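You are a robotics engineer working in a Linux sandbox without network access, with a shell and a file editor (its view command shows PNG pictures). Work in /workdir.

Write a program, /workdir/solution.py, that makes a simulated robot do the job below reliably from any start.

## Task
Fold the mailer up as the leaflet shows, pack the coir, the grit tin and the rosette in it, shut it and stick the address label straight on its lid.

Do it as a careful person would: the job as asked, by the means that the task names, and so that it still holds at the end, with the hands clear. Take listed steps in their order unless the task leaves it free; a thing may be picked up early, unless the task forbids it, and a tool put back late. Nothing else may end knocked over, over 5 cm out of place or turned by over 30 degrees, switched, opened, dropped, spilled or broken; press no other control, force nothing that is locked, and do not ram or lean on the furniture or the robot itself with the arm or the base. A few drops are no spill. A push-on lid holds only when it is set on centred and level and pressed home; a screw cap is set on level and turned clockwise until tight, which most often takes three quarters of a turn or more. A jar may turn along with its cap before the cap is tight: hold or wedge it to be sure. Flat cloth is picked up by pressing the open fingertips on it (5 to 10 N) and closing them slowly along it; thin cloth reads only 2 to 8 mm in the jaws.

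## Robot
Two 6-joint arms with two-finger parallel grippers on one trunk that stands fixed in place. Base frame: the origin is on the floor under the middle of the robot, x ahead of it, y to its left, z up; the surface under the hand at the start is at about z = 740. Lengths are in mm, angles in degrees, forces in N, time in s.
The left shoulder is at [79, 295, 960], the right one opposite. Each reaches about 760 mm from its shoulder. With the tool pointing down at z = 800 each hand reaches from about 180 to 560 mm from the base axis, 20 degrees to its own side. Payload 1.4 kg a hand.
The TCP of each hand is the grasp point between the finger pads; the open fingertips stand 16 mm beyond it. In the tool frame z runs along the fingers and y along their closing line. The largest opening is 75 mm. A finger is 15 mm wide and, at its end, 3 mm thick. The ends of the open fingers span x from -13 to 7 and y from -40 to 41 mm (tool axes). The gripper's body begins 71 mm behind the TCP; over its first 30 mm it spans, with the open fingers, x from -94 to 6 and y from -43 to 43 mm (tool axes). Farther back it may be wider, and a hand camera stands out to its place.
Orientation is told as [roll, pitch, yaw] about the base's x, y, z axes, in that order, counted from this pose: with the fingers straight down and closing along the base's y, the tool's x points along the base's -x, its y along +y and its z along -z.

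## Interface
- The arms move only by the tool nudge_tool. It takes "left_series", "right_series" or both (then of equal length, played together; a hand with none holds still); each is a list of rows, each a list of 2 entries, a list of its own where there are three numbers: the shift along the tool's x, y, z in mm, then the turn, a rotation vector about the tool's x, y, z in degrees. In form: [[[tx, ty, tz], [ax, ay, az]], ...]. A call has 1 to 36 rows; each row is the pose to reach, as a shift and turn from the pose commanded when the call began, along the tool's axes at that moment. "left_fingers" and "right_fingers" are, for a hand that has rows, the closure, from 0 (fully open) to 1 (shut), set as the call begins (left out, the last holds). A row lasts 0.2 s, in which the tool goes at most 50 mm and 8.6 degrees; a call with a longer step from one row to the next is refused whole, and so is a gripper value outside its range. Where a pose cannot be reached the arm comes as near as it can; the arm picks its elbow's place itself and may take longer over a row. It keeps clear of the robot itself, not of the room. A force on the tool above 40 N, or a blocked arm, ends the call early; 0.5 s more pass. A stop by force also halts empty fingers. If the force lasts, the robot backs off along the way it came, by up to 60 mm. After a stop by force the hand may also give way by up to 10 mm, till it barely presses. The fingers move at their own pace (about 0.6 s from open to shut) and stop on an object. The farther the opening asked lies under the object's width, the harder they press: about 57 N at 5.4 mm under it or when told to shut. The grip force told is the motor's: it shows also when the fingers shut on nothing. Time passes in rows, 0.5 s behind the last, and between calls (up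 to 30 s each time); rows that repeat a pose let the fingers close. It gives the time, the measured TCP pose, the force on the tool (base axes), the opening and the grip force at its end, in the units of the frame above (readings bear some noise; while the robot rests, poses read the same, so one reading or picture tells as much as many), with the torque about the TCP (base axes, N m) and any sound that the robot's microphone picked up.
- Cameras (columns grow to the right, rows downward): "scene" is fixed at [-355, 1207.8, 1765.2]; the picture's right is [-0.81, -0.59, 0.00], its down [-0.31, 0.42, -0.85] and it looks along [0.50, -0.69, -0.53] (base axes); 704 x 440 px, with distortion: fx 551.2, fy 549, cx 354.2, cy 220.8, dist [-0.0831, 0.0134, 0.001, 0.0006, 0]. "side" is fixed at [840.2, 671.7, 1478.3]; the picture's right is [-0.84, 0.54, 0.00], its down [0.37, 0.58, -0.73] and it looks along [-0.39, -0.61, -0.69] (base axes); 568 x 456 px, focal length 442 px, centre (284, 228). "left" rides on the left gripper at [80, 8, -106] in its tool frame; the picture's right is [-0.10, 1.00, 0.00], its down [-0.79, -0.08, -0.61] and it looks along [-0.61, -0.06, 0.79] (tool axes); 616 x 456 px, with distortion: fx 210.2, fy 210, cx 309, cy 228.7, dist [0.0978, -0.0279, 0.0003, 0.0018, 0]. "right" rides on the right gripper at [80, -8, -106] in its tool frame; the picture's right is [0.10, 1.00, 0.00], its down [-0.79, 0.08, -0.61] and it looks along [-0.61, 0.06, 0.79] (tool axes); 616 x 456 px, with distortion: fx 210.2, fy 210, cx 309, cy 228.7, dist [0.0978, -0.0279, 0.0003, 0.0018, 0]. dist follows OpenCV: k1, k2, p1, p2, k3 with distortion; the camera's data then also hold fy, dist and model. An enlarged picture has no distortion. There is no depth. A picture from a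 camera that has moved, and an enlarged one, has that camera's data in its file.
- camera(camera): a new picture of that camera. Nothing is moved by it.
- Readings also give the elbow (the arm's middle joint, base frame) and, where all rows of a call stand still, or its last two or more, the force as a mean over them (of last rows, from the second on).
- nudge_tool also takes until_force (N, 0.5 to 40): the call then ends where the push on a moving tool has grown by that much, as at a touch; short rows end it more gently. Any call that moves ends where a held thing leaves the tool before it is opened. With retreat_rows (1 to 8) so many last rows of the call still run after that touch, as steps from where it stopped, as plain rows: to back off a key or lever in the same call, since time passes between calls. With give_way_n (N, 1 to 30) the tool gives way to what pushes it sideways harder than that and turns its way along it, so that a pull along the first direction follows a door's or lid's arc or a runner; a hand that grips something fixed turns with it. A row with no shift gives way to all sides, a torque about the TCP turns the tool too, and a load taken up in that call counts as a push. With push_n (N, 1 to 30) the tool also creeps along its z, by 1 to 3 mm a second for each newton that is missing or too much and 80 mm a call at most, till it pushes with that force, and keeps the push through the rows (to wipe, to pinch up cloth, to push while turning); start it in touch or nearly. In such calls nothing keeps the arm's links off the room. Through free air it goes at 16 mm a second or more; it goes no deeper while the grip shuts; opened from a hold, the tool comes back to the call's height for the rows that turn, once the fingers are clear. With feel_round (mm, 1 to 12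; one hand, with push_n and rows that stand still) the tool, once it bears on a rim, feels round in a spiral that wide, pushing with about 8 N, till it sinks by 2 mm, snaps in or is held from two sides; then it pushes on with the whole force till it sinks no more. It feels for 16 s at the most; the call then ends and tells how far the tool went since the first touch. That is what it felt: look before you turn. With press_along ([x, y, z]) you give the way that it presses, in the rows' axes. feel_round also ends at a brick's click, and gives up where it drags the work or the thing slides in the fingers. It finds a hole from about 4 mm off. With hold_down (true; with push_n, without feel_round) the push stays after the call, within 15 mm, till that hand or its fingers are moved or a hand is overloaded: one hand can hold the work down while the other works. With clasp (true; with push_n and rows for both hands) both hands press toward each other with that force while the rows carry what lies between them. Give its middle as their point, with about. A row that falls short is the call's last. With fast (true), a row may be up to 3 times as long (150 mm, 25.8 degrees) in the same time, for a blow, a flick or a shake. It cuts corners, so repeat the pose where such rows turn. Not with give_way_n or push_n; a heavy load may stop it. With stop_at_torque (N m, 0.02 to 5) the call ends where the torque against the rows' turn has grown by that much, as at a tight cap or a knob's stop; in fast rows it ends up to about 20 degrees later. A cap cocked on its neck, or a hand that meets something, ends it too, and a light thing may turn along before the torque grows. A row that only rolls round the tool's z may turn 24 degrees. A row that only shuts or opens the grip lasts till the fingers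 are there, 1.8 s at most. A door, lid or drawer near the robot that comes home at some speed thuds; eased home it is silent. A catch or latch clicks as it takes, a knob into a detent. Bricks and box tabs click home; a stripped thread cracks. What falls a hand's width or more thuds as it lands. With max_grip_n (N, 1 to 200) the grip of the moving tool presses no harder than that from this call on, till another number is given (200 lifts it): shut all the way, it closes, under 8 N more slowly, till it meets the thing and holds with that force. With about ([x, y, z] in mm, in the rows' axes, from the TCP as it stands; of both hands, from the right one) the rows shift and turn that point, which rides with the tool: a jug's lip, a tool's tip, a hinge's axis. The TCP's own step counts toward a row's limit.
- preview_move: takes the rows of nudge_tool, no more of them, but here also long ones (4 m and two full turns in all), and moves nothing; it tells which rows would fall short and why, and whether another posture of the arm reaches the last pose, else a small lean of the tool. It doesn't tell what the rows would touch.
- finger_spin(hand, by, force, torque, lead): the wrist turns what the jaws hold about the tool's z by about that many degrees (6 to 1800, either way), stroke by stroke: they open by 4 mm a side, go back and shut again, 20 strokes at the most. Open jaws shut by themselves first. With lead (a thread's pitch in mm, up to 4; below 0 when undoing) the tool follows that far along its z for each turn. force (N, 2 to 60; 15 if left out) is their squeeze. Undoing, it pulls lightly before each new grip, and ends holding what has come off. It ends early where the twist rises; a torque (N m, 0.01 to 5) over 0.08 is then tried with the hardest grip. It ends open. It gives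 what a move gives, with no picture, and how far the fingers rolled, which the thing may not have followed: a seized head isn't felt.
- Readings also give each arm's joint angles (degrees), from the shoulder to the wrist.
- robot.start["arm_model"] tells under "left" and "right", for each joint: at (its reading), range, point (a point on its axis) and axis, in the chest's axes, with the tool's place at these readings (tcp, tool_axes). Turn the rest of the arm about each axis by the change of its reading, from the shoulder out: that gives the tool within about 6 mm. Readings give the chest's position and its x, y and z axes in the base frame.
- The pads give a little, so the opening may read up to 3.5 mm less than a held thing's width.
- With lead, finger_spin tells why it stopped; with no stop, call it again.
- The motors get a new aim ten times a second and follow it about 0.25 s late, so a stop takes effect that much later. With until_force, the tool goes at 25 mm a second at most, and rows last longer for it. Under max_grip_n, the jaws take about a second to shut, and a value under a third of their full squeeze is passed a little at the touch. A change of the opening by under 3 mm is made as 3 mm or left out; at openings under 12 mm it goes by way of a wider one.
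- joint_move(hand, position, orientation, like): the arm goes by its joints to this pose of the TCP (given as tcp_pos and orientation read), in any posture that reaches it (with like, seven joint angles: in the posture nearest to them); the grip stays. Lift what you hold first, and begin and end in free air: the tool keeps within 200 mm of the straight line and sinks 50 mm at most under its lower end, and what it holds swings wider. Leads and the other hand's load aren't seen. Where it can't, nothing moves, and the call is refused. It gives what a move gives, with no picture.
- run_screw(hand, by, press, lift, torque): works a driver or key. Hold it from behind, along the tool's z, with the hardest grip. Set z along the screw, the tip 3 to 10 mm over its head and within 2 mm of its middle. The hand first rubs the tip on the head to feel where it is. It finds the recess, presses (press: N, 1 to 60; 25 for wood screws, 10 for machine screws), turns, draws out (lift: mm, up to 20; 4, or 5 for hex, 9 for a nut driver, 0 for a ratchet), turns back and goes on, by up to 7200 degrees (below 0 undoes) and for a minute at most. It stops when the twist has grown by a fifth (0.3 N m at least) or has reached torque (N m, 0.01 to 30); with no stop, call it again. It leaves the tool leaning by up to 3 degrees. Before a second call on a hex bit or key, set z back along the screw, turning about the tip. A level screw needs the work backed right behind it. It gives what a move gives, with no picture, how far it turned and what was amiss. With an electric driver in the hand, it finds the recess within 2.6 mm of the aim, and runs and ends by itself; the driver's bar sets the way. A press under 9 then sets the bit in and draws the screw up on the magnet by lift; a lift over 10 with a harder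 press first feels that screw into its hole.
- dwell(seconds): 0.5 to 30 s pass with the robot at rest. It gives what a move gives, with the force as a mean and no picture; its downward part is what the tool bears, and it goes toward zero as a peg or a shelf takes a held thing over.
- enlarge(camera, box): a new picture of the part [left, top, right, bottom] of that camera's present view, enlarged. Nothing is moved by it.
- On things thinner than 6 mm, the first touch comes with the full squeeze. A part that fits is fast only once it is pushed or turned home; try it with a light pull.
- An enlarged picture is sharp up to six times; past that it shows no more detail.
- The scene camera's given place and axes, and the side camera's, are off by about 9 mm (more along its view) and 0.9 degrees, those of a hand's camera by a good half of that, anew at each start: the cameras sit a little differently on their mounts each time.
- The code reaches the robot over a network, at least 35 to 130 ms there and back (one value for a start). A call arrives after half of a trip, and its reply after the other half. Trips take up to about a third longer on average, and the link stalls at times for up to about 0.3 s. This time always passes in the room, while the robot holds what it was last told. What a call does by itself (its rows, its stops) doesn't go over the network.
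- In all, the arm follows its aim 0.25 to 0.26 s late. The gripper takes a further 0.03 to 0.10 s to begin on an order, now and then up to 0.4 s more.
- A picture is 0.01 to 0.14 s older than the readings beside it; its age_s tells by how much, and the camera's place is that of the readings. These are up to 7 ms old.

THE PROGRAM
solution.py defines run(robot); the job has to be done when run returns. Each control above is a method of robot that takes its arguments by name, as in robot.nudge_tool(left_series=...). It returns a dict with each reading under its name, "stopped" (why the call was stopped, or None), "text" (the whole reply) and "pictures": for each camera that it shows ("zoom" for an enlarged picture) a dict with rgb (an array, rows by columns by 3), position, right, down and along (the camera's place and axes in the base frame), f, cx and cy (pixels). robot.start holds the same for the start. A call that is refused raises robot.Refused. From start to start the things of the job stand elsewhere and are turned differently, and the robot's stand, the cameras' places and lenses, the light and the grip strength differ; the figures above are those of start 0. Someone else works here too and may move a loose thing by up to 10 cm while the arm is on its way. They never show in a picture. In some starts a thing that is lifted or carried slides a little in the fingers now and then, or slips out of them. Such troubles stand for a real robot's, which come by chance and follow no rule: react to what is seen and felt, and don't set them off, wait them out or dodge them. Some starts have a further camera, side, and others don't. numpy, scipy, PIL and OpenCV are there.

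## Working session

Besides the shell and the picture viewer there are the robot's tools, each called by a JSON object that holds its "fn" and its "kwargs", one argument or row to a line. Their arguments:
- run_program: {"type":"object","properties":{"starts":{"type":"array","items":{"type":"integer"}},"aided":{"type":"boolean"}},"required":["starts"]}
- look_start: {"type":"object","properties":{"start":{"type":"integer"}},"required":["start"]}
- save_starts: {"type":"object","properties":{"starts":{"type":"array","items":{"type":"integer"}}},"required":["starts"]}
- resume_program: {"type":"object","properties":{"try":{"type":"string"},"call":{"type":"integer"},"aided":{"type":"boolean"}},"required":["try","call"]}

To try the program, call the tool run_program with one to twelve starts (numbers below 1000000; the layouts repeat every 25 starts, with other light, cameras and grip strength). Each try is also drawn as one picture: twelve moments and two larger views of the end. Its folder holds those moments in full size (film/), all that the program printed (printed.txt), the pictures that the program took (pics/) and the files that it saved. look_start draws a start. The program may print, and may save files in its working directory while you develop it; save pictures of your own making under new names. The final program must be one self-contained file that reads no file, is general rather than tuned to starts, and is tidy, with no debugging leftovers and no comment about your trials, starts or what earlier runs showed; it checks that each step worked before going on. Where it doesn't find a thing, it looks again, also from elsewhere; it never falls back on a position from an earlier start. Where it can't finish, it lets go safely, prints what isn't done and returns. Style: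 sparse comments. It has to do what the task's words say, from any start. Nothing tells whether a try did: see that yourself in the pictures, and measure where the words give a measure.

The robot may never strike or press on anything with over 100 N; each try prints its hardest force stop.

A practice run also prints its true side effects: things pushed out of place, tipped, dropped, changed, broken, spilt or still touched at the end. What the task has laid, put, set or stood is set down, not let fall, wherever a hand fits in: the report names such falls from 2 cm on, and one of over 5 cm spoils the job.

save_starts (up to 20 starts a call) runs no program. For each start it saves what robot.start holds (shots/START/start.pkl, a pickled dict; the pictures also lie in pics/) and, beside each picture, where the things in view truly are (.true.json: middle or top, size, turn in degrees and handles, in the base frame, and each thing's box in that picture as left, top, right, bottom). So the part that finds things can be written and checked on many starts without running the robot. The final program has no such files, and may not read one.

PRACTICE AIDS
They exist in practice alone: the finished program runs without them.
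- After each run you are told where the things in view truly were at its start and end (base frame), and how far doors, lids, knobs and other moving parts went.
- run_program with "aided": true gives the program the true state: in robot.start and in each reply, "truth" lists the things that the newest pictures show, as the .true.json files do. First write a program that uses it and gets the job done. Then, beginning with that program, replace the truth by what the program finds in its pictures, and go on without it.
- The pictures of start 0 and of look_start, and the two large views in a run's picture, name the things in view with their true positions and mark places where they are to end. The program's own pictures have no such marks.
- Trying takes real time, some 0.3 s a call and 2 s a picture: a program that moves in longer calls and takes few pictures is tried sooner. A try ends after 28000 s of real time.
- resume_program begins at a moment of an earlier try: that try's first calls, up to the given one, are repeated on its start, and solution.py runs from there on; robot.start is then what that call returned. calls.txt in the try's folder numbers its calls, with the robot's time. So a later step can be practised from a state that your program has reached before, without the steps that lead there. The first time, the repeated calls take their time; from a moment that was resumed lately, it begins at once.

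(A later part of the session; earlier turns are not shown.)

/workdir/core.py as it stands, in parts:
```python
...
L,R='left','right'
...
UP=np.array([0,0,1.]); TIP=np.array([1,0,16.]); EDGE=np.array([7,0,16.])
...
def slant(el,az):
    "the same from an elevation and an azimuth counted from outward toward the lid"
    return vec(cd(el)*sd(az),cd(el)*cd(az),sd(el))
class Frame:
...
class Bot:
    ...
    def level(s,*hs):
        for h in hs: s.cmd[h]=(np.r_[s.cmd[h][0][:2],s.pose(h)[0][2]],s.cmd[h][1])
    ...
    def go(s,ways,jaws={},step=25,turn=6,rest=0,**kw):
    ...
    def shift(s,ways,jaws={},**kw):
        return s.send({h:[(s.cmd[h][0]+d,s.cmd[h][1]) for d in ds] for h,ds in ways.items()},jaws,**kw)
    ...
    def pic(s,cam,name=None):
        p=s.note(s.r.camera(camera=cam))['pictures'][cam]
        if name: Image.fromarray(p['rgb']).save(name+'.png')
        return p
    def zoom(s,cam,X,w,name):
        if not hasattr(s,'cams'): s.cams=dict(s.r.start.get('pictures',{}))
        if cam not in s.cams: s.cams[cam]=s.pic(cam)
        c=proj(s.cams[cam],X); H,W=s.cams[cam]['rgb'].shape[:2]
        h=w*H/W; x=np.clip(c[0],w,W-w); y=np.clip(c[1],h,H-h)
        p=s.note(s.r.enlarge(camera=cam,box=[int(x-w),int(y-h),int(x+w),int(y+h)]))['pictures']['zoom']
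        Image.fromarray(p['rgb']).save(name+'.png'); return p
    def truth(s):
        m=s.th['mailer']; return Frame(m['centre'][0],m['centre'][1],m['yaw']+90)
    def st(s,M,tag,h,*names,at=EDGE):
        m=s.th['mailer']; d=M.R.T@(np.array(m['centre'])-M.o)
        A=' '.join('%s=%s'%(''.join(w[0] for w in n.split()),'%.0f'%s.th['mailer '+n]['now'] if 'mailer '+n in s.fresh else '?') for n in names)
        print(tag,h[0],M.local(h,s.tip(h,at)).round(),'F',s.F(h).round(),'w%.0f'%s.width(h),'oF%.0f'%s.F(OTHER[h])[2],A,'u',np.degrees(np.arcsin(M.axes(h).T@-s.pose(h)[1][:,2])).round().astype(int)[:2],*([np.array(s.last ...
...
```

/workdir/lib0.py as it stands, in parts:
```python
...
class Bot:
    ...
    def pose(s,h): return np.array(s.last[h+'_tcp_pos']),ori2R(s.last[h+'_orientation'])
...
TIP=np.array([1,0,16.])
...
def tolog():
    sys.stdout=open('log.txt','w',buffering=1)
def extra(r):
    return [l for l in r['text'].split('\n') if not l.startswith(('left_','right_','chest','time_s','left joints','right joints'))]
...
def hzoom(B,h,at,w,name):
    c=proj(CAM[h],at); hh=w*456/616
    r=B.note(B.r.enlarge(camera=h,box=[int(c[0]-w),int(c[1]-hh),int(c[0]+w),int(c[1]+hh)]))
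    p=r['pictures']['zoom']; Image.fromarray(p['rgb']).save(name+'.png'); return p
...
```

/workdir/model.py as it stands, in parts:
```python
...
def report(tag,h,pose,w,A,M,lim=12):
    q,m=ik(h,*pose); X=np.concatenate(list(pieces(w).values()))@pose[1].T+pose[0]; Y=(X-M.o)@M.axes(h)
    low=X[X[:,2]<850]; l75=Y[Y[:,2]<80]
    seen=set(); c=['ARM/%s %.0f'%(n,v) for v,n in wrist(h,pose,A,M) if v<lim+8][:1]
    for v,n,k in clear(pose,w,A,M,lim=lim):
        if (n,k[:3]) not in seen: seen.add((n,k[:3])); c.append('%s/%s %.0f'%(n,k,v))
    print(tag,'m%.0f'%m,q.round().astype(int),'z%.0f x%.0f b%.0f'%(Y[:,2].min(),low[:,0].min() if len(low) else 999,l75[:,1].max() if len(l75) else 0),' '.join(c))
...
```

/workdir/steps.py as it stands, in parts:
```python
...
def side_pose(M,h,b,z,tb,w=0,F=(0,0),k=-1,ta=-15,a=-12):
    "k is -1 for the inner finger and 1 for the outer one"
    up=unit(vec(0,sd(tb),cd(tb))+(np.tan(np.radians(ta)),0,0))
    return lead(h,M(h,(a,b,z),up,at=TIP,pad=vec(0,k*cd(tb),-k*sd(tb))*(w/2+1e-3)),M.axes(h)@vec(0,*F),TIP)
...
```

```bash
cd /workdir; cat lib0.py; cat model.py; cat lg; cat cat.py; cat vis.py
```

```text
import numpy as np, json, pickle, os, sys
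from PIL import Image
from scipy.spatial.transform import Rotation as Rot
R0=np.diag([-1.,1,-1])
def ori2R(o): return Rot.from_euler('xyz',o,degrees=True).as_matrix()@R0
def R2ori(R): return Rot.from_matrix(R@R0).as_euler('xyz',degrees=True)
def rv(v): return Rot.from_rotvec(np.radians(v)).as_matrix()
def logR(R): return np.degrees(Rot.from_matrix(R).as_rotvec())
np.set_printoptions(precision=1,suppress=True,linewidth=150)
from vis import proj
SG={'left':1,'right':-1}
LIM=np.array([[-148,173],[-88,118],[2,175],[-88,88],[2,178],[-118,118.]])
def unit(v):
    v=np.asarray(v,float); return v/np.linalg.norm(v)
def fk(h,q):
    s=SG[h]
    P=np.array([[60,300*s,919],[80,300*s,960],[80,300*s,1224],[325,300*s,1284],[325,300*s,1210],[325,300*s,1174.7],[281,300*s,1043.7]],float)
    A=np.array([[0,0,-s],[0,1,0],[0,1,0],[0,1,0],[s,0,0],[0,0,s]],float); T=R0.copy()
    dq=np.array(q,float)-[0,0,90,90,90,0]
    for i in range(6):
        R=rv(A[i]*dq[i]); P[i+1:]=P[i]+(P[i+1:]-P[i])@R.T; A[i+1:]=A[i+1:]@R.T; T=R@T
    return P,A,T
def ik(h,p,R):
    s=SG[h]; W=np.asarray(p,float)+R@[-44,0,-166.3]-[60,300*s,960]
    az=np.arctan2(W[1],W[0]); Rz=rv([0,0,np.degrees(az)]); W=Rz.T@W; T=Rz.T@R
    z=T[:,2]; pitch=np.arctan2(-z[0],-z[2]); side=np.arcsin(np.clip(z[1],-1,1))
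    X=W[0]-20+74*np.sin(pitch); Z=W[2]+74*np.cos(pitch)
    L1,L2=264,np.hypot(245,60); D=np.hypot(X,Z)
    c=(D*D-L1*L1-L2*L2)/(2*L1*L2); e=np.arccos(np.clip(c,-1,1))
    q2=np.arctan2(X,Z)-np.arctan2(L2*np.sin(e),L1+L2*np.cos(e)); q3=e+np.arctan2(60,245)
    M=(rv([0,np.degrees(pitch),0])@rv([np.degrees(side),0,0])).T@T@R0
    q=np.degrees([-s*az,q2,q3,np.pi+pitch-q2-q3,np.pi/2+s*side,s*np.arctan2(M[1,0],M[0,0])])
    m=min((q-LIM[:,0]).min(),(LIM[:,1]-q).min(),(L1+L2-D)*.5)
    return q,m
def toolR(z,x):
    z=unit(z); x=unit(x-z*np.dot(x,z)); return np.stack([x,np.cross(z,x),z],1)
class Bot:
    def __init__(s,robot):
        s.r=robot; s.last=robot.start; s.cmd={}; s.th={}; s.note(robot.start)
        for h in SG: s.sync(h)
    def note(s,r):
        if 'left_tcp_pos' in r: s.last=r
        for t in r.get('truth',[]): s.th[t['name']]=t
        return r
    def pose(s,h): return np.array(s.last[h+'_tcp_pos']),ori2R(s.last[h+'_orientation'])
    def F(s,h): return np.array(s.last.get(h+'_mean force',s.last[h+'_wrist_force']))
    def sync(s,h): s.cmd[h]=s.pose(h)
    def go(s,step=25,turn=6,hold=0,grip={},**kw):
        ways={h:kw.pop(h) for h in SG if h in kw}
        ways={h:[s.cmd[h]]+[(np.array(p,float),R) for p,R in (w if isinstance(w,list) else [w])] for h,w in ways.items()}
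        rows={h:[] for h in ways}
        for k in range(1,max(len(w) for w in ways.values())):
            seg={h:(w[min(k-1,len(w)-1)],w[min(k,len(w)-1)]) for h,w in ways.items()}
            n=max(int(np.ceil(max(np.linalg.norm(b[0]-a[0])/step,np.linalg.norm(logR(a[1].T@b[1]))/turn,1e-3))) for a,b in seg.values())
            for h,(a,b) in seg.items():
                d=logR(a[1].T@b[1])
                rows[h]+=[(a[0]+(b[0]-a[0])*i/n,a[1]@rv(d*i/n)) for i in range(1,n+1)]
        for h in rows: rows[h]+=[rows[h][-1]]*hold
        N=len(next(iter(rows.values())))
        for i in range(0,N,36):
            a=dict(kw)
            for h in rows:
                p0,Rc=s.cmd[h]
                a[h+'_series']=[[(Rc.T@(p-p0)).round(3).tolist(),logR(Rc.T@R).round(3).tolist()] for p,R in rows[h][i:i+36]]
                if h in grip: a[h+'_fingers']=float(grip[h])
            r=s.note(s.r.nudge_tool(**a))
            for h in rows: s.cmd[h]=rows[h][i:i+36][-1]
            for h in rows:
                if h+' hand out of reach' in r['text']: print('  SHORT',extra(r)); s.sync(h)
            if r['stopped']:
                print('  STOP',r['stopped'])
                for h in rows: s.sync(h)
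                break
        return r
    def show(s,tag,*hs):
        for h in hs or SG:
            p,R=s.pose(h)
            print(f"{tag} t={s.last['time_s']} {h} p={p} err={p-s.cmd[h][0]} rot={logR(R@s.cmd[h][1].T)} F={s.F(h)} w={s.last[h+'_grip_width']}")
    def angles(s,*keys):
        print('   ',' | '.join(f"{n[7:]} {t['now']:.0f}" for n,t in s.th.items() if 'now' in t and (any(k in n for k in keys) if keys else abs(t['now'])>1.5)),'| M',s.th['mailer']['centre'],s.th['mailer']['yaw'],s.th['mailer']['tilt'])
    def zoom(s,cam,X,w,name):
        c=proj(s.r.start['pictures'][cam] if cam in s.r.start.get('pictures',{}) else s.pic(cam),X)
        H,W=(440,704) if cam=='scene' else (456,568)
        h=w*H/W; x=np.clip(c[0],w,W-w); y=np.clip(c[1],h,H-h)
        r=s.note(s.r.enlarge(camera=cam,box=[int(x-w),int(y-h),int(x+w),int(y+h)]))
        p=r['pictures']['zoom']; Image.fromarray(p['rgb']).save(name+'.png'); return p
    def pic(s,cam,name=None):
        p=s.note(s.r.camera(camera=cam))['pictures'][cam]
        if name: Image.fromarray(p['rgb']).save(name+'.png')
        return p
TIP=np.array([1,0,16.])
class Frame:
    def __init__(s,B):
        m=B.th['mailer']; s.o=np.array([m['centre'][0],m['centre'][1],740.]); s.R=rv([0,0,m['yaw']+90])
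    def __call__(s,tip,z=(0,0,-1),x=(-1,0,0),at=TIP):
        R=s.R@toolR(z,np.array(x,float)); return s.o+s.R@np.array(tip,float)-R@at,R
    def tip(s,B,h,at=TIP):
        p,R=B.pose(h); return s.R.T@(p+R@at-s.o)
def sd(a): return np.sin(np.radians(a))
def cd(a): return np.cos(np.radians(a))
def tolog():
    sys.stdout=open('log.txt','w',buffering=1)
def extra(r):
    return [l for l in r['text'].split('\n') if not l.startswith(('left_','right_','chest','time_s','left joints','right joints'))]
CAM={'left':dict(position=[80,8,-106],right=unit([-.1,1,0]),down=unit([-.79,-.08,-.61]),along=unit([-.61,-.06,.79]),f=210.2,cx=309,cy=228.7,dist=[.0978,-.0279,.0003,.0018,0]),
     'right':dict(position=[80,-8,-106],right=unit([.1,1,0]),down=unit([-.79,.08,-.61]),along=unit([-.61,.06,.79]),f=210.2,cx=309,cy=228.7,dist=[.0978,-.0279,.0003,.0018,0])}
def hzoom(B,h,at,w,name):
    c=proj(CAM[h],at); hh=w*456/616
    r=B.note(B.r.enlarge(camera=h,box=[int(c[0]-w),int(c[1]-hh),int(c[0]+w),int(c[1]+hh)]))
    p=r['pictures']['zoom']; Image.fromarray(p['rgb']).save(name+'.png'); return p
def touch(B,h,force=6,depth=25,d=(0,0,-1)):
    p,R=B.cmd[h]; o=sys.stdout; sys.stdout=open(os.devnull,'w')
    r=B.go(**{h:(p+np.array(d)*depth,R)},step=3,until_force=force); sys.stdout=o
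    if not r['stopped']: print('  no touch')
    return r
def shift(B,h,d,**k):
    p,R=B.cmd[h]; return B.go(**{h:(p+np.array(d),R)},**k)
def press(B,h,force=18):
    touch(B,h,8)
    for i in range(4):
        f=B.F(h)[2]
        if f>force-2: break
        shift(B,h,(0,0,-min(4,(force-f)/3)),hold=1)
def lean(ta=0,tb=0):
    "tool z for a hand leaning ta deg away from the robot and tb deg to the left"
    return -unit([np.tan(np.radians(ta)),np.tan(np.radians(tb)),1])
def ang(B,*names): return [B.th['mailer '+n]['now'] if 'mailer '+n in B.th else None for n in names]
def mpose(B,M):
    m=B.th['mailer']; return np.r_[M.R.T@(np.array(m['centre'])-M.o),m['yaw']+90-np.degrees(np.arctan2(M.R[1,0],M.R[0,0])),m['tilt']]
def pin(B,h,force=20,d=(0,0,-1),rows=8):
    R=B.cmd[h][1]
    r=B.note(B.r.nudge_tool(**{h+'_series':[[[0,0,0],[0,0,0]]]*rows},push_n=force,press_along=(R.T@unit(d)).round(4).tolist(),hold_down=True))
    B.sync(h); return r
def rel(B,h,ds,along=None,**kw):
    "rows as base-frame shifts from the present command"
    p,R=B.cmd[h]
    if along is not None: kw['press_along']=(R.T@unit(along)).round(4).tolist()
    r=B.note(B.r.nudge_tool(**{h+'_series':[[(R.T@np.array(d,float)).round(3).tolist(),[0,0,0]] for d in ds]},**kw))
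    B.cmd[h]=(p+ds[-1],R)
    if r['stopped']: print('  STOP',r['stopped']); B.sync(h)
    return r
KP=np.array([280,400,400,25,15,10.])
def give(B,h,F,at=TIP):
    "command shift that makes the point at of the tool push with F"
    q=np.array(B.last[h+'_joint angles'])[[0,1,3,4,5,6]]; P,A,T=fk(h,q)
    J=np.cross(A,(P[6]+T@at-P[:6])/1000).T
    return 1000*J@((J.T@np.array(F,float))/KP)
def hold(B,h,force=15,d=(0,0,-1),side=(0,0,0)):
    rel(B,h,[(0,0,0)]*7,d,push_n=4)
    g=give(B,h,unit(d)*(force-4)+side); n=int(np.linalg.norm(g)/8)+1
    rel(B,h,[g*min(1,i/n) for i in range(1,n+2)]); B.held=getattr(B,'held',{}); B.held[h]=g
def unhold(B,h,up=40):
    g=getattr(B,'held',{}).get(h,np.zeros(3)); rel(B,h,[-g/2,-g]+[-g+(0,0,up*i/3) for i in (1,2,3,3)]); B.sync(h)
def settle(B,h,pose,n=2,**k):
    for i in range(n):
        p,R=B.pose(h); e=pose[0]-p
        if np.linalg.norm(e)<1: break
        rel(B,h,[e,e],**k)
    B.cmd[h]=(np.array(pose[0]),B.cmd[h][1])
from core import *
from scipy.spatial import ConvexHull
# flat outlines (a,b) for the left half; name: parent, hinge point, hinge axis, polygon
def sym(P): return P+[(a,-b) for a,b in P[::-1]]
PARTS={
 'base':(None,None,None,sym([(-64,103),(64,103)])),
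 'front':('base',(-64,0),(0,1,0),sym([(-133.5,100),(-64,100)])),
 'back':('base',(64,0),(0,-1,0),sym([(64,100),(133,100)])),
 'lid':('back',(133,0),(0,-1,0),sym([(133,93),(258,93)])),
 'tuck':('lid',(258,0),(0,-1,0),sym([(258,87),(300,87),(312,83),(318,75),(320,64)]))}
for s,k in ((1,'L'),(-1,'R')):
    m=lambda P:[(a,s*b) for a,b in P]
    PARTS.update({
    'fe'+k:('front',(0,s*100),(s,0,0),m([(-67,100),(-67,157),(-71,161),(-116,161),(-128.5,136),(-131,100)])),
    'be'+k:('back',(0,s*100),(s,0,0),m([(67,100),(67,157),(71,161),(116,161),(128.5,136),(131,100)])),
    'wing'+k:('lid',(0,s*93),(s,0,0),m([(136,93),(136,100),(143,118),(160,137),(188,154),(230,154),(251,93)])),
    'outer'+k:('base',(0,s*103),(s,0,0),m([(-67,103),(67,103),(67,172),(-67,172)])),
    'top'+k:('outer'+k,(0,s*172),(s,0,0),m([(-63,172),(63,172),(63,179),(-63,179)])),
    'inner'+k:('top'+k,(0,s*179),(s,0,0),m([(-62,179),(62,179),(58.5,247),(-58.5,247)]))})
def place(name,A):
    par,p,ax,_=PARTS[name]
    if par is None: return np.eye(3),vec(0,0,1.5)
    Rp,tp=place(par,A); Rk=rv(vec(*ax)*A.get(name,A.get(name[:-1],0))); p=vec(*p,0)
    return Rp@Rk,tp+Rp@(p-Rk@p)
_g={}
def grid(name):
    if name not in _g:
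        P=np.array(PARTS[name][3],np.float32); lo,hi=P.min(0),P.max(0)
        G=[(a,b) for a in np.arange(lo[0],hi[0],4) for b in np.arange(lo[1],hi[1],4) if cv2.pointPolygonTest(P,(float(a),float(b)),False)>0]
        for u,v in zip(P,np.roll(P,1,0)): G+=list(np.linspace(u,v,int(np.linalg.norm(u-v)/2)+2))
        _g[name]=np.c_[np.array(G),np.zeros(len(G))]
    return _g[name]
def cloud(name,A): Rk,t=place(name,A); return grid(name)@Rk.T+t
def box(x,y,z): return np.array([(a,b,c) for a in x for b in y for c in z],float)
def pieces(w):
    y=w/2; out={}
    for s,k in ((1,'+'),(-1,'-')):
        a=[(7,0,16),(7,2.5,16),(-5,0,16),(-5,2.5,16),(7,0,-10),(7,7.5,-10),(-26,0,-10),(-26,7.5,-10)]
        b=[(7,0,-10),(7,7.5,-10),(-26,0,-10),(-26,7.5,-10),(7,0,-52),(7,24,-52),(-52,16,-33),(-52,0,-33),(-72,0,-52),(-72,24,-52)]
        out['tip'+k]=(np.array(a,float)+(0,y,0))*(1,s,1); out['fin'+k]=(np.array(b,float)+(0,y,0))*(1,s,1)
        out['root'+k]=(box((-98,7),(0,24),(-62,-52))+(0,y,0))*(1,s,1)
    out['body']=box((-97,5),(-42,42),(-87,-62)); out['cam']=box((70,100),(-23,23),(-125,-95)); out['stalk']=box((-14,85),(-8,8),(-150,-120))
    out['neck']=box((-74,-14),(-30,30),(-200,-87)); out['motor']=box((-110,-14),(-30,30),(-200,-140))
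    return out
_h={}
def clear(pose,w,A,M,names=None,lim=12):
    if w not in _h: _h[w]={k:ConvexHull(P).equations for k,P in pieces(w).items()}
    p,T=pose; res=[]
    for n in names or PARTS:
        X=(cloud(n,A)@M.R.T+M.o-p)@T
        d={k:(X@E[:,:3].T+E[:,3]).max(1).min()-1.5 for k,E in _h[w].items()}
        res+=[(v,n,k) for k,v in d.items() if v<lim]
    return sorted(res)
def report(tag,h,pose,w,A,M,lim=12):
    q,m=ik(h,*pose); X=np.concatenate(list(pieces(w).values()))@pose[1].T+pose[0]; Y=(X-M.o)@M.axes(h)
    low=X[X[:,2]<850]; l75=Y[Y[:,2]<80]
    seen=set(); c=['ARM/%s %.0f'%(n,v) for v,n in wrist(h,pose,A,M) if v<lim+8][:1]
    for v,n,k in clear(pose,w,A,M,lim=lim):
        if (n,k[:3]) not in seen: seen.add((n,k[:3])); c.append('%s/%s %.0f'%(n,k,v))
    print(tag,'m%.0f'%m,q.round().astype(int),'z%.0f x%.0f b%.0f'%(Y[:,2].min(),low[:,0].min() if len(low) else 999,l75[:,1].max() if len(l75) else 0),' '.join(c))
_s={}
def skin(w):
    if w not in _s:
        out={}
        for k,P in pieces(w).items():
            H=ConvexHull(P); G=[]
            for a,b,c in P[H.simplices]:
                n=int(max(np.linalg.norm(b-a),np.linalg.norm(c-a))/9)+1
                G+=[a+(b-a)*i/n+(c-a)*j/n for i in range(n+1) for j in range(n+1-i)]
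            out[k]=np.unique(np.round(G),axis=0)
        _s[w]=(np.concatenate(list(out.values())),np.concatenate([[k]*len(v) for k,v in out.items()]))
    return _s[w]
def gap(pa,wa,pb,wb):
    from scipy.spatial import cKDTree
    (A,na),(Bq,nb)=skin(wa),skin(wb)
    d,j=cKDTree(Bq@pb[1].T+pb[0]).query(A@pa[1].T+pa[0]); i=d.argmin()
    return round(d[i]),str(na[i]),str(nb[j[i]])
def balls(h,pose):
    v=[28,-48,-26,54,-4,52,42,-89,44]
    q,m=ik(h,*pose); P,A,T=fk(h,q); x4=A[4]*SG[h]; z4=unit(P[3]-P[4]); p=pose[0]; S=[]
    def cap(a,b,rad,n): S.extend(np.r_[a+(b-a)*t,rad] for t in np.linspace(0,1,n))
    cap(P[2],P[3],v[0],10); cap(P[3],P[3]+x4*v[1]-z4*v[2],v[3],3); cap(P[4]+x4*v[4],P[4]+x4*v[5],v[6],4); cap(p+T@(-44,0,-166),p+T@(-44,0,v[7]),v[8],4)
    return np.array(S)
def arms(pl,pr):
    A,Bq=balls(L,pl),balls(R,pr)
    return round((np.linalg.norm(A[:,None,:3]-Bq[:,:3],axis=-1)-A[:,3:]-Bq[:,3]).min())
def wrist(h,pose,A,M,names=('lid','tuck','wingL','wingR')):
    S=balls(h,pose)[:17]; out=[]
    for n in names:
        X=cloud(n,A)@M.R.T+M.o
        out.append(((np.linalg.norm(X[:,None]-S[:,:3],axis=-1)-S[:,3]+6).min(),n))
    return sorted(out)
#!/bin/bash
d=$(ls -d /workdir/runs/* | tail -1); [ -n "$1" ] && d=$(ls -d /workdir/runs/$1_*)
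cat $d/log.txt | cut -c1-260; grep -A12 Traceback $d/printed.txt | tail -8; tail -1 $d/calls.txt
import sys,glob
from PIL import Image
d=sorted(glob.glob('/workdir/runs/*'))[-1] if not sys.argv[1].isdigit() else glob.glob('/workdir/runs/%s_*'%sys.argv[1])[0]
names=[a for a in sys.argv[1:] if not a.isdigit()]
fs=[f for n in names for f in sorted(glob.glob(d+'/'+n+'.png'))]
ims=[Image.open(f) for f in fs]; n=len(ims); c=1 if n==1 else 2 if n<=4 else 3 if n<=9 else 4
w=min(704,1600//c); h=int(w*max(i.size[1]/i.size[0] for i in ims))
W=Image.new('RGB',(w*c,h*((n+c-1)//c)))
for j,i in enumerate(ims): W.paste(i.resize((w,int(w*i.size[1]/i.size[0])),Image.LANCZOS),((j%c)*w,(j//c)*h))
W.save('/workdir/v/a.png'); print(d,[f.split('/')[-1] for f in fs])
import numpy as np, cv2, pickle
from PIL import Image
def proj(p,X):
    X=np.asarray(X,float); d=X-np.asarray(p['position'])
    x=d@np.asarray(p['right']); y=d@np.asarray(p['down']); z=d@np.asarray(p['along'])
    x=x/z; y=y/z
    if 'dist' in p:
        k1,k2,p1,p2,k3=p['dist']; r2=x*x+y*y; g=1+k1*r2+k2*r2*r2+k3*r2**3
        x,y=x*g+2*p1*x*y+p2*(r2+2*x*x), y*g+p1*(r2+2*y*y)+2*p2*x*y
    return np.stack([p['f']*x+p['cx'],p.get('fy',p['f'])*y+p['cy']],-1)
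def rect(p,c,yaw,z,ur,vr,s):
    u=np.arange(ur[0],ur[1],1/s); v=np.arange(vr[1],vr[0],-1/s)
    U,V=np.meshgrid(u,v); a=np.radians(yaw)
    X=np.stack([c[0]+U*np.cos(a)-V*np.sin(a),c[1]+U*np.sin(a)+V*np.cos(a),U*0+z],-1)
    m=proj(p,X).astype(np.float32)
    return cv2.remap(p['rgb'],m[...,0],m[...,1],cv2.INTER_CUBIC)
```

```bash
cd /workdir; cat > solution.py <<'EOF'
import sys; sys.path.insert(0,'/workdir')
from steps import *
def run(robot):
    tolog(); B=Bot(robot); B.pic('scene'); M=B.truth(); h=L
    s=lambda t: (B.st(M,t,h,h+' outer wall',h+' wall top',h+' inner wall',h+' front ear',h+' back ear','front wall','back wall',at=TIP),print('    ',extra(B.last)) if extra(B.last) else 0)
    S=lambda *a,**k: side_pose(M,h,*a,**k)
    B.shift({h:[0*UP]*3},{h:0},max_grip_n=200); s('hard')
    B.go({h:S(100,28,0,0)},{h:17},rest=1); s('open')
    B.go({h:[S(100,28,0,0,ta=-30,a=5),S(100,27,0,0,ta=-44,a=18)]},step=8,turn=4,rest=1); s('pitched')
    B.zoom('scene',M.o+(0,60,40),70,'s1')
    for f in (8,15,22,28):
        B.shift({h:[0*UP]*6},push_n=f,along=-UP); s('push %d'%f)
    B.zoom('scene',M.o+(0,60,40),70,'s2')
    for w in (13,10,0):
        B.shift({h:[0*UP]*5},{h:w},push_n=28,along=-UP); s('shut %d'%w)
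    B.level(h); B.shift({h:[0*UP]*3},{h:50}); s('open')
    B.zoom('scene',M.o+(0,60,40),70,'s3')
EOF
```

```text
(no output)
```

{"fn": "resume_program", "kwargs": {
  "try": "090_start15",
  "call": 156,
  "aided": true
}}

```text
start 15: the program ran to its end; ended at 338 s after 16 calls; force stops 1, the hardest at 45 N; side effects: parcel front is still touched; parcel left roll is still touched; picture: runs/091_start15/film.png
truly, at the start (base frame, mm): mailer middle [368.0, 19.0, 741.0], turned -91.0 degrees; coir middle [482.0, 425.0, 760.0], turned -83.0 degrees; mailer inside top [372.0, 19.0, 743.0], turned -91.0 degrees; grit tin middle [398.0, 415.0, 760.0], turned -83.0 degrees; rosette middle [315.0, 407.0, 766.0], turned -83.0 degrees; address label middle [375.0, -320.0, 815.0], turned -100.0 degrees; mailer right front ear middle [269.0, -109.0, 741.0], turned to -0.0 degrees (shut 90.0, open 0.0); mailer front wall middle [269.0, 20.0, 741.0], turned to 0.0 degrees (shut 90.0, open 0.0); mailer right outer wall middle [366.0, -119.0, 741.0], turned to 0.0 degrees (shut 90.0, open 0.0); mailer right wall top middle [365.0, -157.0, 741.0], turned to 0.0 degrees (shut 90.0, open 0.0); mailer right inner wall middle [365.0, -194.0, 741.0], turned to 0.0 degrees (shut 90.0, open 0.0); mailer left front ear middle [272.0, 149.0, 741.0], turned to -0.0 degrees (shut 90.0, open 0.0); mailer right back ear middle [463.0, -111.0, 741.0], turned to 0.0 degrees (shut 90.0, open 0.0); mailer back wall middle [466.0, 18.0, 741.0], turned to -0.0 degrees (shut 90.0, open 0.0); mailer left outer wall middle [369.0, 157.0, 741.0], turned to 0.0 degrees (shut 90.0, open 0.0); goods board middle [398.0, 415.0, 744.0], turned -83.0 degrees
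truly, at the end (base frame, mm): mailer middle [409.0, 56.0, 742.0], turned -98.0 degrees; coir middle [482.0, 425.0, 760.0], turned -83.0 degrees; mailer inside top [413.0, 55.0, 743.0], turned -98.0 degrees; grit tin middle [398.0, 415.0, 760.0], turned -83.0 degrees; rosette middle [315.0, 407.0, 766.0], turned -83.0 degrees; address label middle [375.0, -320.0, 815.0], turned -100.0 degrees; mailer left inner wall middle [422.0, 151.0, 779.0], turned to 108.9 degrees (shut 90.0, open 0.0); mailer left outer wall middle [423.0, 158.0, 776.0], turned to 89.8 degrees (shut 90.0, open 0.0); mailer left wall top middle [423.0, 155.0, 812.0], turned to 69.7 degrees (shut 90.0, open 0.0); mailer left front ear middle [386.0, 160.0, 776.0], turned to 89.6 degrees (shut 90.0, open 0.0); mailer left back ear middle [461.0, 150.0, 778.0], turned to 89.6 degrees (shut 90.0, open 0.0); mailer right front ear middle [327.0, -63.0, 775.0], turned to 0.7 degrees (shut 90.0, open 0.0); mailer front wall middle [344.0, 65.0, 776.0], turned to 87.3 degrees (shut 90.0, open 0.0); mailer right outer wall middle [390.0, -81.0, 742.0], turned to 0.5 degrees (shut 90.0, open 0.0); mailer back wall middle [476.0, 47.0, 776.0], turned to 83.5 degrees (shut 90.0, open 0.0); mailer left lid wing middle [505.0, 162.0, 873.0], turned to 4.2 degrees (shut 90.0, open 0.0)
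truly, parts that move: mailer right front ear turns from 90 (shut) to 0 (open) degrees: -0 at the start, -0 to 0.7 on the way, 0.7 at the end; mailer front wall turns from 90 (shut) to 0 (open) degrees: 0 at the start, 0 to 90.8 on the way, 87.3 at the end; mailer right outer wall turns from 90 (shut) to 0 (open) degrees: 0 at the start, 0 to 0.7 on the way, 0.5 at the end; mailer right wall top turns from 90 (shut) to 0 (open) degrees: 0 at the start, 0 to 0.2 on the way, 0.2 at the end; mailer right inner wall turns from 90 (shut) to 0 (open) degrees: 0 at the start, 0 to 0 on the way, 0 at the end; mailer left front ear turns from 90 (shut) to 0 (open) degrees: -0 at the start, -0 to 91.8 on the way, 89.6 at the end; mailer right back ear turns from 90 (shut) to 0 (open) degrees: 0 at the start, 0 to 0 on the way, 0 at the end; mailer back wall turns from 90 (shut) to 0 (open) degrees: -0 at the start, -0 to 83.5 on the way, 83.5 at the end
```

```bash
cd /workdir; ./lg; python3 cat.py 's*'
```

```text
hard l [-20. 101.  27.] F [-4.  8.  5.] w8 oF16 low=90 lwt=56 liw=124 lfe=90 lbe=90 fw=91 bw=82 u [-15  -3] M 0 0 1 r0 t0
open l [-19.  99.  26.] F [-1.  0.  4.] w15 oF16 low=90 lwt=48 liw=122 lfe=90 lbe=90 fw=91 bw=82 u [-14   0] M 0 0 1 r0 t0
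pitched l [ 4. 97. 14.] F [-2.  1.  3.] w15 oF14 low=90 lwt=51 liw=122 lfe=90 lbe=90 fw=91 bw=82 u [-40   0] M 4 -2 2 r-2 t0
push 8 l [14. 96. 17.] F [-3.  2.  3.] w16 oF15 low=90 lwt=50 liw=122 lfe=90 lbe=90 fw=91 bw=82 u [-43   0] M 6 -3 2 r-3 t0
push 15 l [23. 95. 19.] F [-5.  2. 10.] w16 oF14 low=90 lwt=55 liw=118 lfe=90 lbe=90 fw=90 bw=83 u [-45   0] M 10 -4 1 r-3 t0
  STOP stopped in row 4 (left hand): the force on the tool passed its limit at 45 N (the readings are from after the stop); the
push 22 l [28. 96. 17.] F [-7.  3. 14.] w16 oF13 low=90 lwt=65 liw=108 lfe=90 lbe=90 fw=90 bw=83 u [-47   0] M 12 -5 2 r-4 t0
     ['stops so far: 1, the hardest at 45 N', 'stopped in row 4 (left hand): the force on the tool passed its limit at 45 N (the readings are from after the stop); the commanded pose is now the measured one']
push 28 l [40. 94. 18.] F [-13.   6.  28.] w16 oF2 low=90 lwt=71 liw=102 lfe=90 lbe=90 fw=88 bw=83 u [-50   0] M 22 -7 2 r-4 t0
     ['stops so far: 1, the hardest at 45 N']
shut 13 l [41. 93. 19.] F [-12.   7.  29.] w15 oF2 low=90 lwt=71 liw=102 lfe=92 lbe=90 fw=88 bw=84 u [-50   0] M 22 -7 2 r-4 t0
     ['stops so far: 1, the hardest at 45 N']
shut 10 l [40. 94. 17.] F [-10.   6.  29.] w14 oF1 low=90 lwt=71 liw=103 lfe=92 lbe=90 fw=88 bw=84 u [-50   0] M 23 -7 2 r-4 t0
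     ['stops so far: 1, the hardest at 45 N']
shut 0 l [41. 96. 17.] F [-12.   7.  29.] w9 oF2 low=90 lwt=71 liw=109 lfe=90 lbe=90 fw=87 bw=84 u [-50   0] M 24 -7 2 r-4 t0
     ['stops so far: 1, the hardest at 45 N']
open l [48. 80. 23.] F [-7. -1. 21.] w50 oF1 low=90 lwt=70 liw=109 lfe=90 lbe=90 fw=87 bw=84 u [-52   3] M 25 -6 2 r-5 t0
     ['stops so far: 1, the hardest at 45 N']
172 338.2 s enlarge
/workdir/runs/091_start15 ['s1.png', 's2.png', 's3.png']
```

View /workdir/v/a.png

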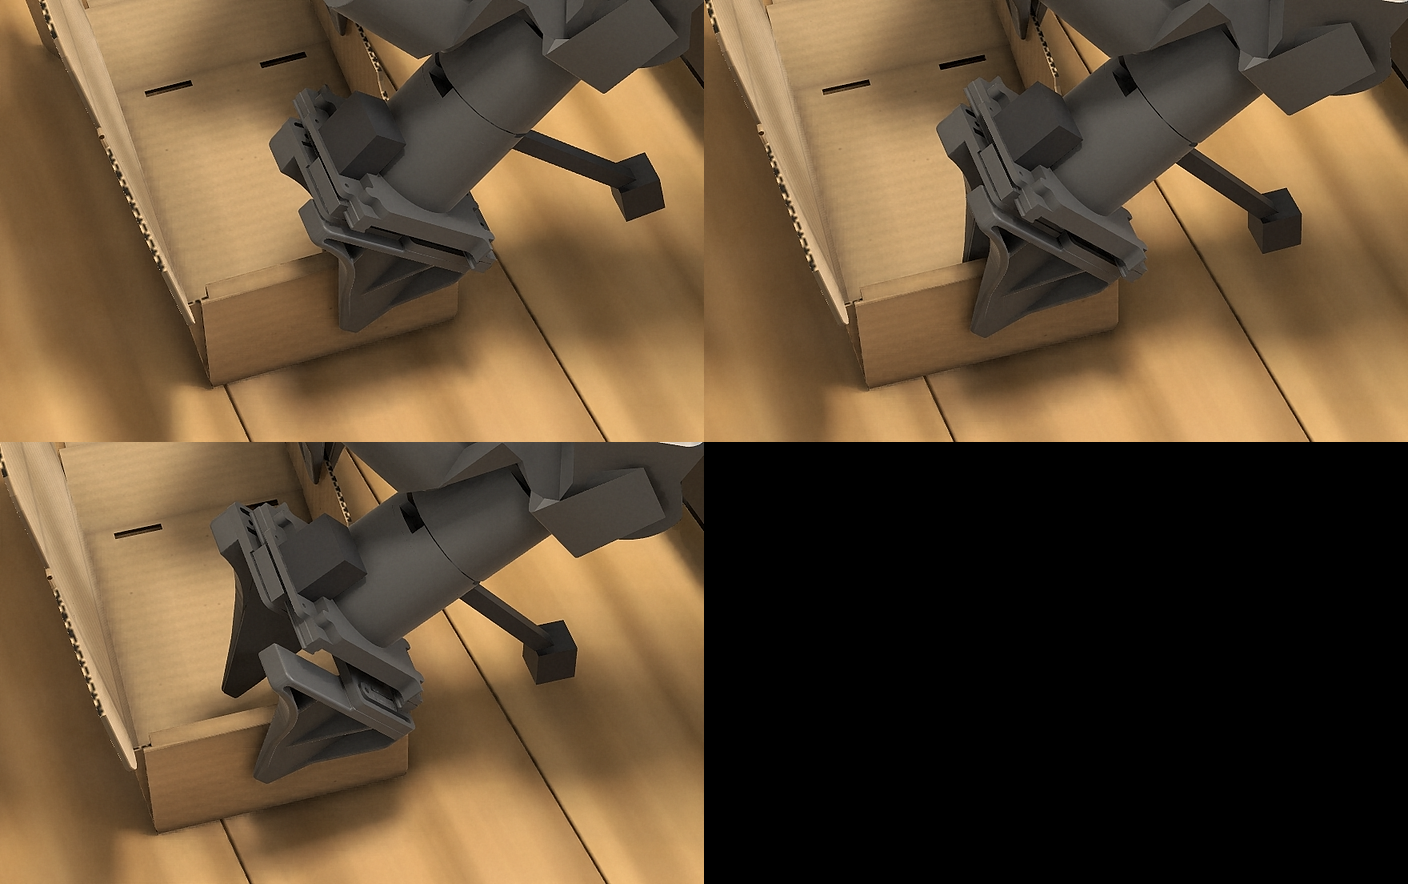

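```bash
cd /workdir; cat > solution.py <<'EOF'
import sys; sys.path.insert(0,'/workdir')
from steps import *
from lib0 import hzoom
def run(robot):
    tolog(); B=Bot(robot); B.pic('scene'); M=B.truth(); h=L
    def s(t):
        B.st(M,t,h,at=TIP); print('     ',[B.th['mailer '+n]['now'] for n in (h+' outer wall',h+' wall top',h+' inner wall',h+' front ear',h+' back ear','front wall','back wall')],[e for e in extra(B.last) if 'stops so' not in e])
    def look(n):
        p,T=B.pose(R); X=T.T@(B.truth().o+B.truth().R@(0,97,15)-p); hzoom(B,R,X,70,n)
    B.pic(R,'s0'); look('s1')
    print(B.th['mailer left inner wall'],B.th['mailer'])
    B.shift({h:[0*UP]*2}); s('still')
    B.shift({h:[UP*z for z in (3,6,10,15,20,20)]}); s('up'); look('s2')
    B.shift({h:[UP*z for z in (10,20,40,40)]}); s('up'); look('s3')
EOF
```

```text
(no output)
```

{"fn": "resume_program", "kwargs": {
  "try": "091_start15",
  "call": 172,
  "aided": true
}}

```text
start 15: the program ran to its end; ended at 344 s after 8 calls; force stops 1, the hardest at 45 N; side effects: parcel front is still touched; parcel left side is still touched; parcel left inner is still touched; picture: runs/092_start15/film.png
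truly, at the start (base frame, mm): mailer middle [368.0, 19.0, 741.0], turned -91.0 degrees; coir middle [482.0, 425.0, 760.0], turned -83.0 degrees; mailer inside top [372.0, 19.0, 743.0], turned -91.0 degrees; grit tin middle [398.0, 415.0, 760.0], turned -83.0 degrees; rosette middle [315.0, 407.0, 766.0], turned -83.0 degrees; address label middle [375.0, -320.0, 815.0], turned -100.0 degrees; mailer right front ear middle [269.0, -109.0, 741.0], turned to -0.0 degrees (shut 90.0, open 0.0); mailer front wall middle [269.0, 20.0, 741.0], turned to 0.0 degrees (shut 90.0, open 0.0); mailer right outer wall middle [366.0, -119.0, 741.0], turned to 0.0 degrees (shut 90.0, open 0.0); mailer right wall top middle [365.0, -157.0, 741.0], turned to 0.0 degrees (shut 90.0, open 0.0); mailer right inner wall middle [365.0, -194.0, 741.0], turned to 0.0 degrees (shut 90.0, open 0.0); mailer left front ear middle [272.0, 149.0, 741.0], turned to -0.0 degrees (shut 90.0, open 0.0); mailer right back ear middle [463.0, -111.0, 741.0], turned to 0.0 degrees (shut 90.0, open 0.0); mailer back wall middle [466.0, 18.0, 741.0], turned to -0.0 degrees (shut 90.0, open 0.0); mailer left outer wall middle [369.0, 157.0, 741.0], turned to 0.0 degrees (shut 90.0, open 0.0); goods board middle [398.0, 415.0, 744.0], turned -83.0 degrees
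truly, at the end (base frame, mm): mailer middle [400.0, 61.0, 742.0], turned -96.0 degrees; coir middle [482.0, 425.0, 760.0], turned -83.0 degrees; mailer inside top [404.0, 60.0, 743.0], turned -96.0 degrees; grit tin middle [398.0, 415.0, 760.0], turned -83.0 degrees; rosette middle [315.0, 407.0, 766.0], turned -83.0 degrees; address label middle [375.0, -320.0, 815.0], turned -100.0 degrees; mailer left inner wall middle [408.0, 137.0, 806.0], turned to 74.2 degrees (shut 90.0, open 0.0); mailer left wall top middle [411.0, 171.0, 813.0], turned to 40.7 degrees (shut 90.0, open 0.0); mailer left outer wall middle [411.0, 168.0, 776.0], turned to 82.3 degrees (shut 90.0, open 0.0); mailer right front ear middle [324.0, -61.0, 775.0], turned to 0.7 degrees (shut 90.0, open 0.0); mailer left front ear middle [374.0, 164.0, 775.0], turned to 88.9 degrees (shut 90.0, open 0.0); mailer left back ear middle [449.0, 157.0, 778.0], turned to 88.2 degrees (shut 90.0, open 0.0); mailer front wall middle [336.0, 67.0, 776.0], turned to 88.6 degrees (shut 90.0, open 0.0); mailer left lid wing middle [492.0, 170.0, 873.0], turned to 4.2 degrees (shut 90.0, open 0.0); mailer right outer wall middle [387.0, -77.0, 742.0], turned to 0.3 degrees (shut 90.0, open 0.0); mailer back wall middle [468.0, 54.0, 776.0], turned to 83.5 degrees (shut 90.0, open 0.0)
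truly, parts that move: mailer right front ear turns from 90 (shut) to 0 (open) degrees: -0 at the start, -0 to 0.7 on the way, 0.7 at the end; mailer front wall turns from 90 (shut) to 0 (open) degrees: 0 at the start, 0 to 90.8 on the way, 88.6 at the end; mailer right outer wall turns from 90 (shut) to 0 (open) degrees: 0 at the start, 0 to 0.7 on the way, 0.3 at the end; mailer right wall top turns from 90 (shut) to 0 (open) degrees: 0 at the start, 0 to 0.2 on the way, 0.2 at the end; mailer right inner wall turns from 90 (shut) to 0 (open) degrees: 0 at the start, 0 to 0 on the way, 0 at the end; mailer left front ear turns from 90 (shut) to 0 (open) degrees: -0 at the start, -0 to 91.8 on the way, 88.9 at the end; mailer right back ear turns from 90 (shut) to 0 (open) degrees: 0 at the start, 0 to 0 on the way, 0 at the end; mailer back wall turns from 90 (shut) to 0 (open) degrees: -0 at the start, -0 to 83.5 on the way, 83.5 at the end
```

```bash
cd /workdir; ./lg; python3 cat.py 's*'
```

```text
{'name': 'mailer left inner wall', 'centre': [422.0, 151.0, 779.0], 'handles': [[422.0, 150.0, 753.0]], 'moves': 'turns', 'axis': [0.99, -0.14, 0.0], 'pivot': [422.0, 152.0, 813.0], 'now': 108.9, 'shut_open': [90.0, 0.0]} {'name': 'mailer', 'centre': [409.0, 5
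still l [15. 88. 23.] F [-6. -2. 19.] w50 oF1  u [-52  -1] M 0 0 2 r0 t0
      [89.8, 69.7, 108.8, 89.6, 89.6, 87.3, 83.5] []
up l [-2. 97. 22.] F [ 3. -2. -3.] w50 oF2  u [-47  -3] M -8 3 1 r2 t0
      [87.7, 53.6, 92.9, 89.4, 89.2, 88.6, 83.5] []
up l [ 0. 97. 60.] F [ 1.  1. -5.] w50 oF2  u [-46  -3] M -10 4 2 r2 t0
      [82.4, 40.7, 74.0, 88.9, 88.3, 88.6, 83.5] []
180 343.6 s enlarge
/workdir/runs/092_start15 ['s0.png', 's1.png', 's2.png', 's3.png']
```

View /workdir/v/a.png

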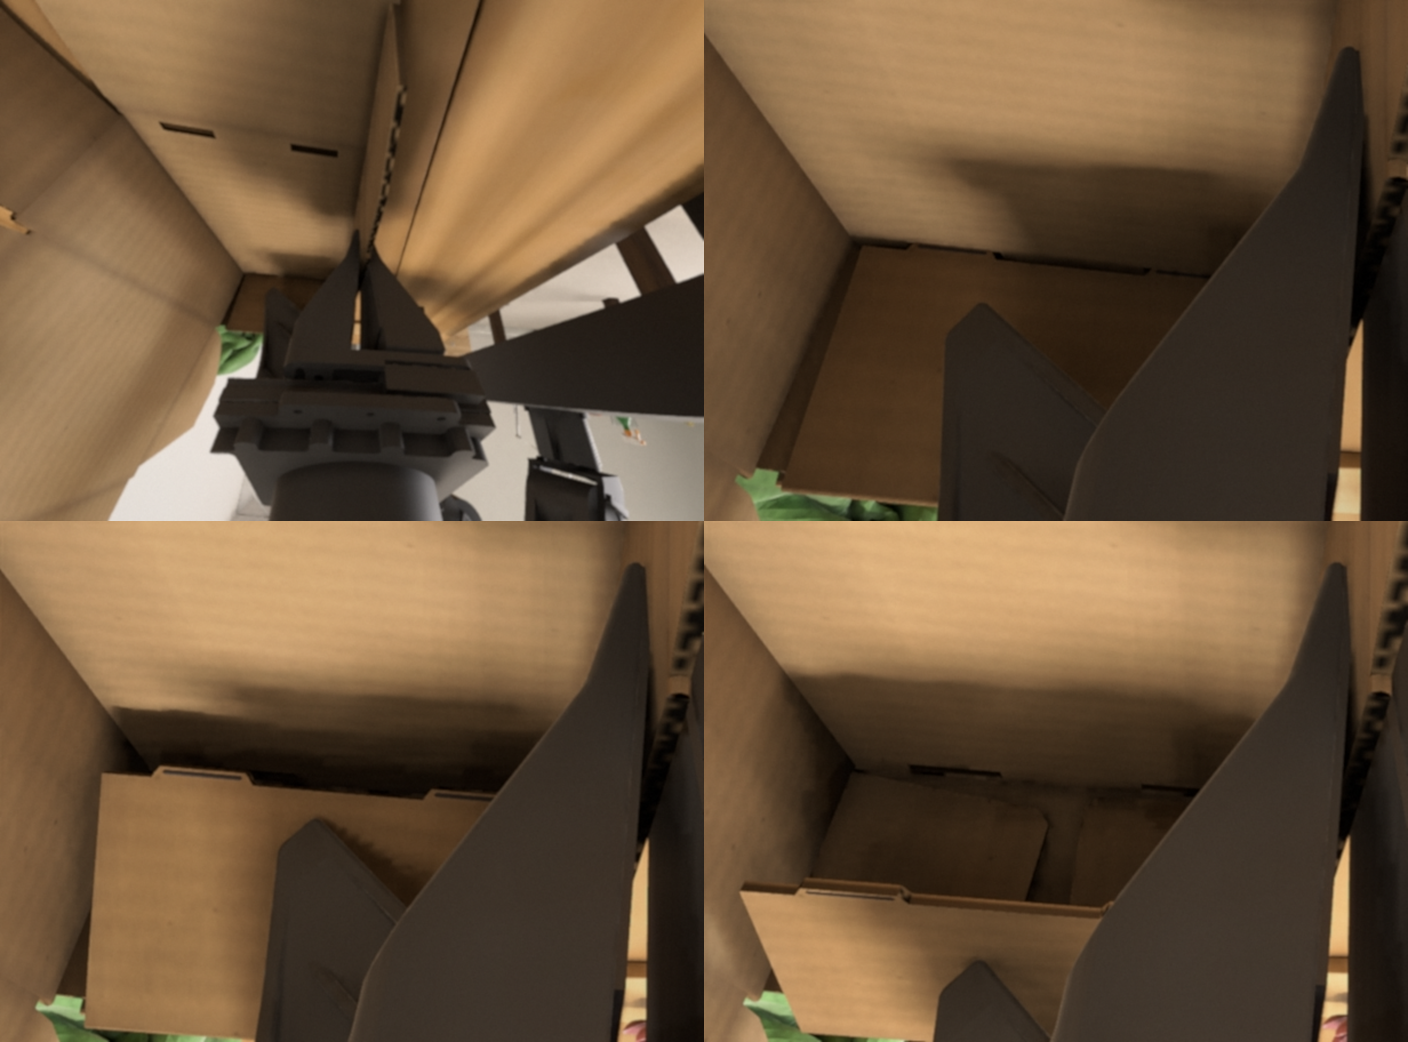

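```bash
cd /workdir; sed -n 128,157p runs/092_start15/calls.txt | cut -c1-100 | tr '\n' ';'; cat runs/087_start15/log.txt | cut -c1-200; ls runs/087_start15; cat > t1.py <<'EOF'
from model import *
from steps import *
M=Frame(383,63,-2)
A=dict(front=75,back=80,feL=78,beL=76)
for a in (120,90,55):
  for el in (30,40):
    report('%d %d'%(a,el),L,M(L,(a,128,140),slant(el,0),(0,0,-1)),0,A,M)
EOF
python3 t1.py
```

```text
128 272.1 s nudge_tool;129 274.6 s nudge_tool;130 277.0 s nudge_tool;131 279.4 s nudge_tool;132 281.1 s nudge_tool;133 284.3 s nudge_tool;134 284.4 s enlarge;135 284.6 s camera;136 286.9 s nudge_tool;137 290.7 s nudge_tool;138 292.2 s nudge_tool;139 293.2 s nudge_tool;140 294.2 s nudge_tool;141 295.9 s nudge_tool;142 297.9 s nudge_tool;143 300.1 s nudge_tool;144 302.9 s nudge_tool;145 305.0 s nudge_tool;146 306.2 s nudge_tool;147 306.3 s camera;148 306.5 s enlarge;149 308.5 s nudge_tool;150 310.5 s nudge_tool;151 310.6 s enlarge;152 312.6 s nudge_tool;153 314.1 s nudge_tool;154 315.5 s nudge_tool;155 316.9 s nudge_tool;156 318.6 s nudge_tool;157 318.7 s camera;tilted r [-79.  67.  37.] F [ 0. -3. 29.] w2 oF-3 fw=90 u [ 0 25] M 0 0 2 r0 t0
near l [-12. 264.   5.] F [-0.  1.  3.] w0 oF28 low=0 lwt=0 liw=13 lfe=? lbe=? fw=90 bw=79 u [-14  25] M 0 0 2 r0 t0
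(242, 3) l [-15. 243.   2.] F [ 3.  8. -2.] w0 oF29 low=-0 lwt=-0 liw=13 lfe=83 lbe=? fw=90 bw=? u [-14  23] M 1 0 2 r-1 t0
(235, 38) l [-13. 231.  38.] F [-1.  2. -3.] w0 oF29 low=6 lwt=6 liw=24 lfe=83 lbe=76 fw=90 bw=? u [-15  24] M 1 -1 2 r-1 t0
(205, 74) l [-13. 204.  72.] F [ 1.  3. -3.] w0 oF28 low=16 lwt=12 liw=34 lfe=83 lbe=76 fw=90 bw=? u [-15  27] M 1 -1 2 r-1 t0
(145, 112) l [-12. 144. 113.] F [ 4.  3. -1.] w0 oF28 low=49 lwt=12 liw=37 lfe=87 lbe=78 fw=90 bw=? u [-15  32] M 1 -1 2 r-1 t0
(106, 122) l [-16. 103. 123.] F [-1.  1.  0.] w0 oF27 low=73 lwt=9 liw=31 lfe=89 lbe=85 fw=90 bw=? u [-14  37] M 1 -1 2 r-1 t0
open l [-15. 128. 101.] F [-0. -1.  2.] w74 oF28 low=76 lwt=7 liw=28 lfe=89 lbe=86 fw=90 bw=? u [-15  42] M 1 -1 2 r-1 t0
(72, 108) l [-18.  94.  84.] F [-2.  2.  5.] w74 oF28 low=90 lwt=10 liw=32 lfe=90 lbe=90 fw=91 bw=? u [-14  44] M 1 -1 2 r-1 t0
(54, 74) l [-17.  80.  47.] F [-2.  1.  5.] w75 oF28 low=90 lwt=14 liw=75 lfe=90 lbe=90 fw=91 bw=79 u [-14  45] M 1 -1 2 r-1 t0
  STOP stopped in row 4 (left hand): the held thing left the tool; the commanded pose is now the measured one
60 l [-16.  79.  40.] F [-0.  5. -4.] w58 oF28 low=90 lwt=10 liw=101 lfe=90 lbe=90 fw=91 bw=79 u [-14  33] M 1 -1 1 r-1 t0
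['stopped in row 4 (left hand): the held thing left the tool; the commanded pose is now the measured one']
45 l [-15.  83.  35.] F [-3.  6. -0.] w45 oF16 low=90 lwt=10 liw=119 lfe=90 lbe=90 fw=91 bw=79 u [-15  24] M 2 -1 2 r-2 t0
[]
30 l [-15.  89.  30.] F [-5.  7.  3.] w31 oF16 low=90 lwt=22 liw=125 lfe=90 lbe=90 fw=91 bw=80 u [-15  14] M 2 -1 1 r-2 t0
[]
18 l [-15.  93.  28.] F [-5.  7.  8.] w23 oF16 low=90 lwt=35 liw=124 lfe=90 lbe=90 fw=91 bw=80 u [-15   4] M 2 -1 1 r-2 t0
[]
0 l [-14.  98.  27.] F [-4.  7.  7.] w14 oF16 low=90 lwt=48 liw=124 lfe=90 lbe=90 fw=91 bw=81 u [-15  -2] M 2 -1 1 r-2 t0
[]
open l [-12.  97.  23.] F [ 4. -3. -1.] w40 oF16 low=90 lwt=36 liw=119 lfe=90 lbe=90 fw=91 bw=82 u [-15   0] M 2 -1 1 r-2 t0
up l [-11.  99. 109.] F [-1. -0. -4.] w40 oF17 low=51 lwt=22 liw=71 lfe=88 lbe=80 fw=91 bw=? u [-16   0] M 2 -1 2 r-2 t0
  ALL left back ear 80 | front wall 91 | left lid wing 4 | left front ear 88 | left outer wall 51 | left wall top 22 | left inner wall 71 | M [384.0, 63.0, 742.0] -3.0 0
calls.txt
film
film.png
log.txt
pics
printed.txt
s1.png
s2.png
s3.png
s4.png
solution.py
120 30 m16 [  -3   48   68   72   30 -100] z110 x489 b0 
120 40 m19 [  0  45  69  69  40 -93] z135 x999 b0 
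90 30 m18 [  -3   41   80   68   30 -100] z110 x460 b0 wingL/fin+ -5 wingL/tip+ -5
90 40 m24 [  0  37  81  64  40 -93] z135 x999 b0 wingL/fin+ -5 wingL/tip+ -5
55 30 m17 [  -4   34   92   63   30 -101] z110 x425 b0 
55 40 m25 [  0  30  93  59  40 -93] z135 x999 b0 
```

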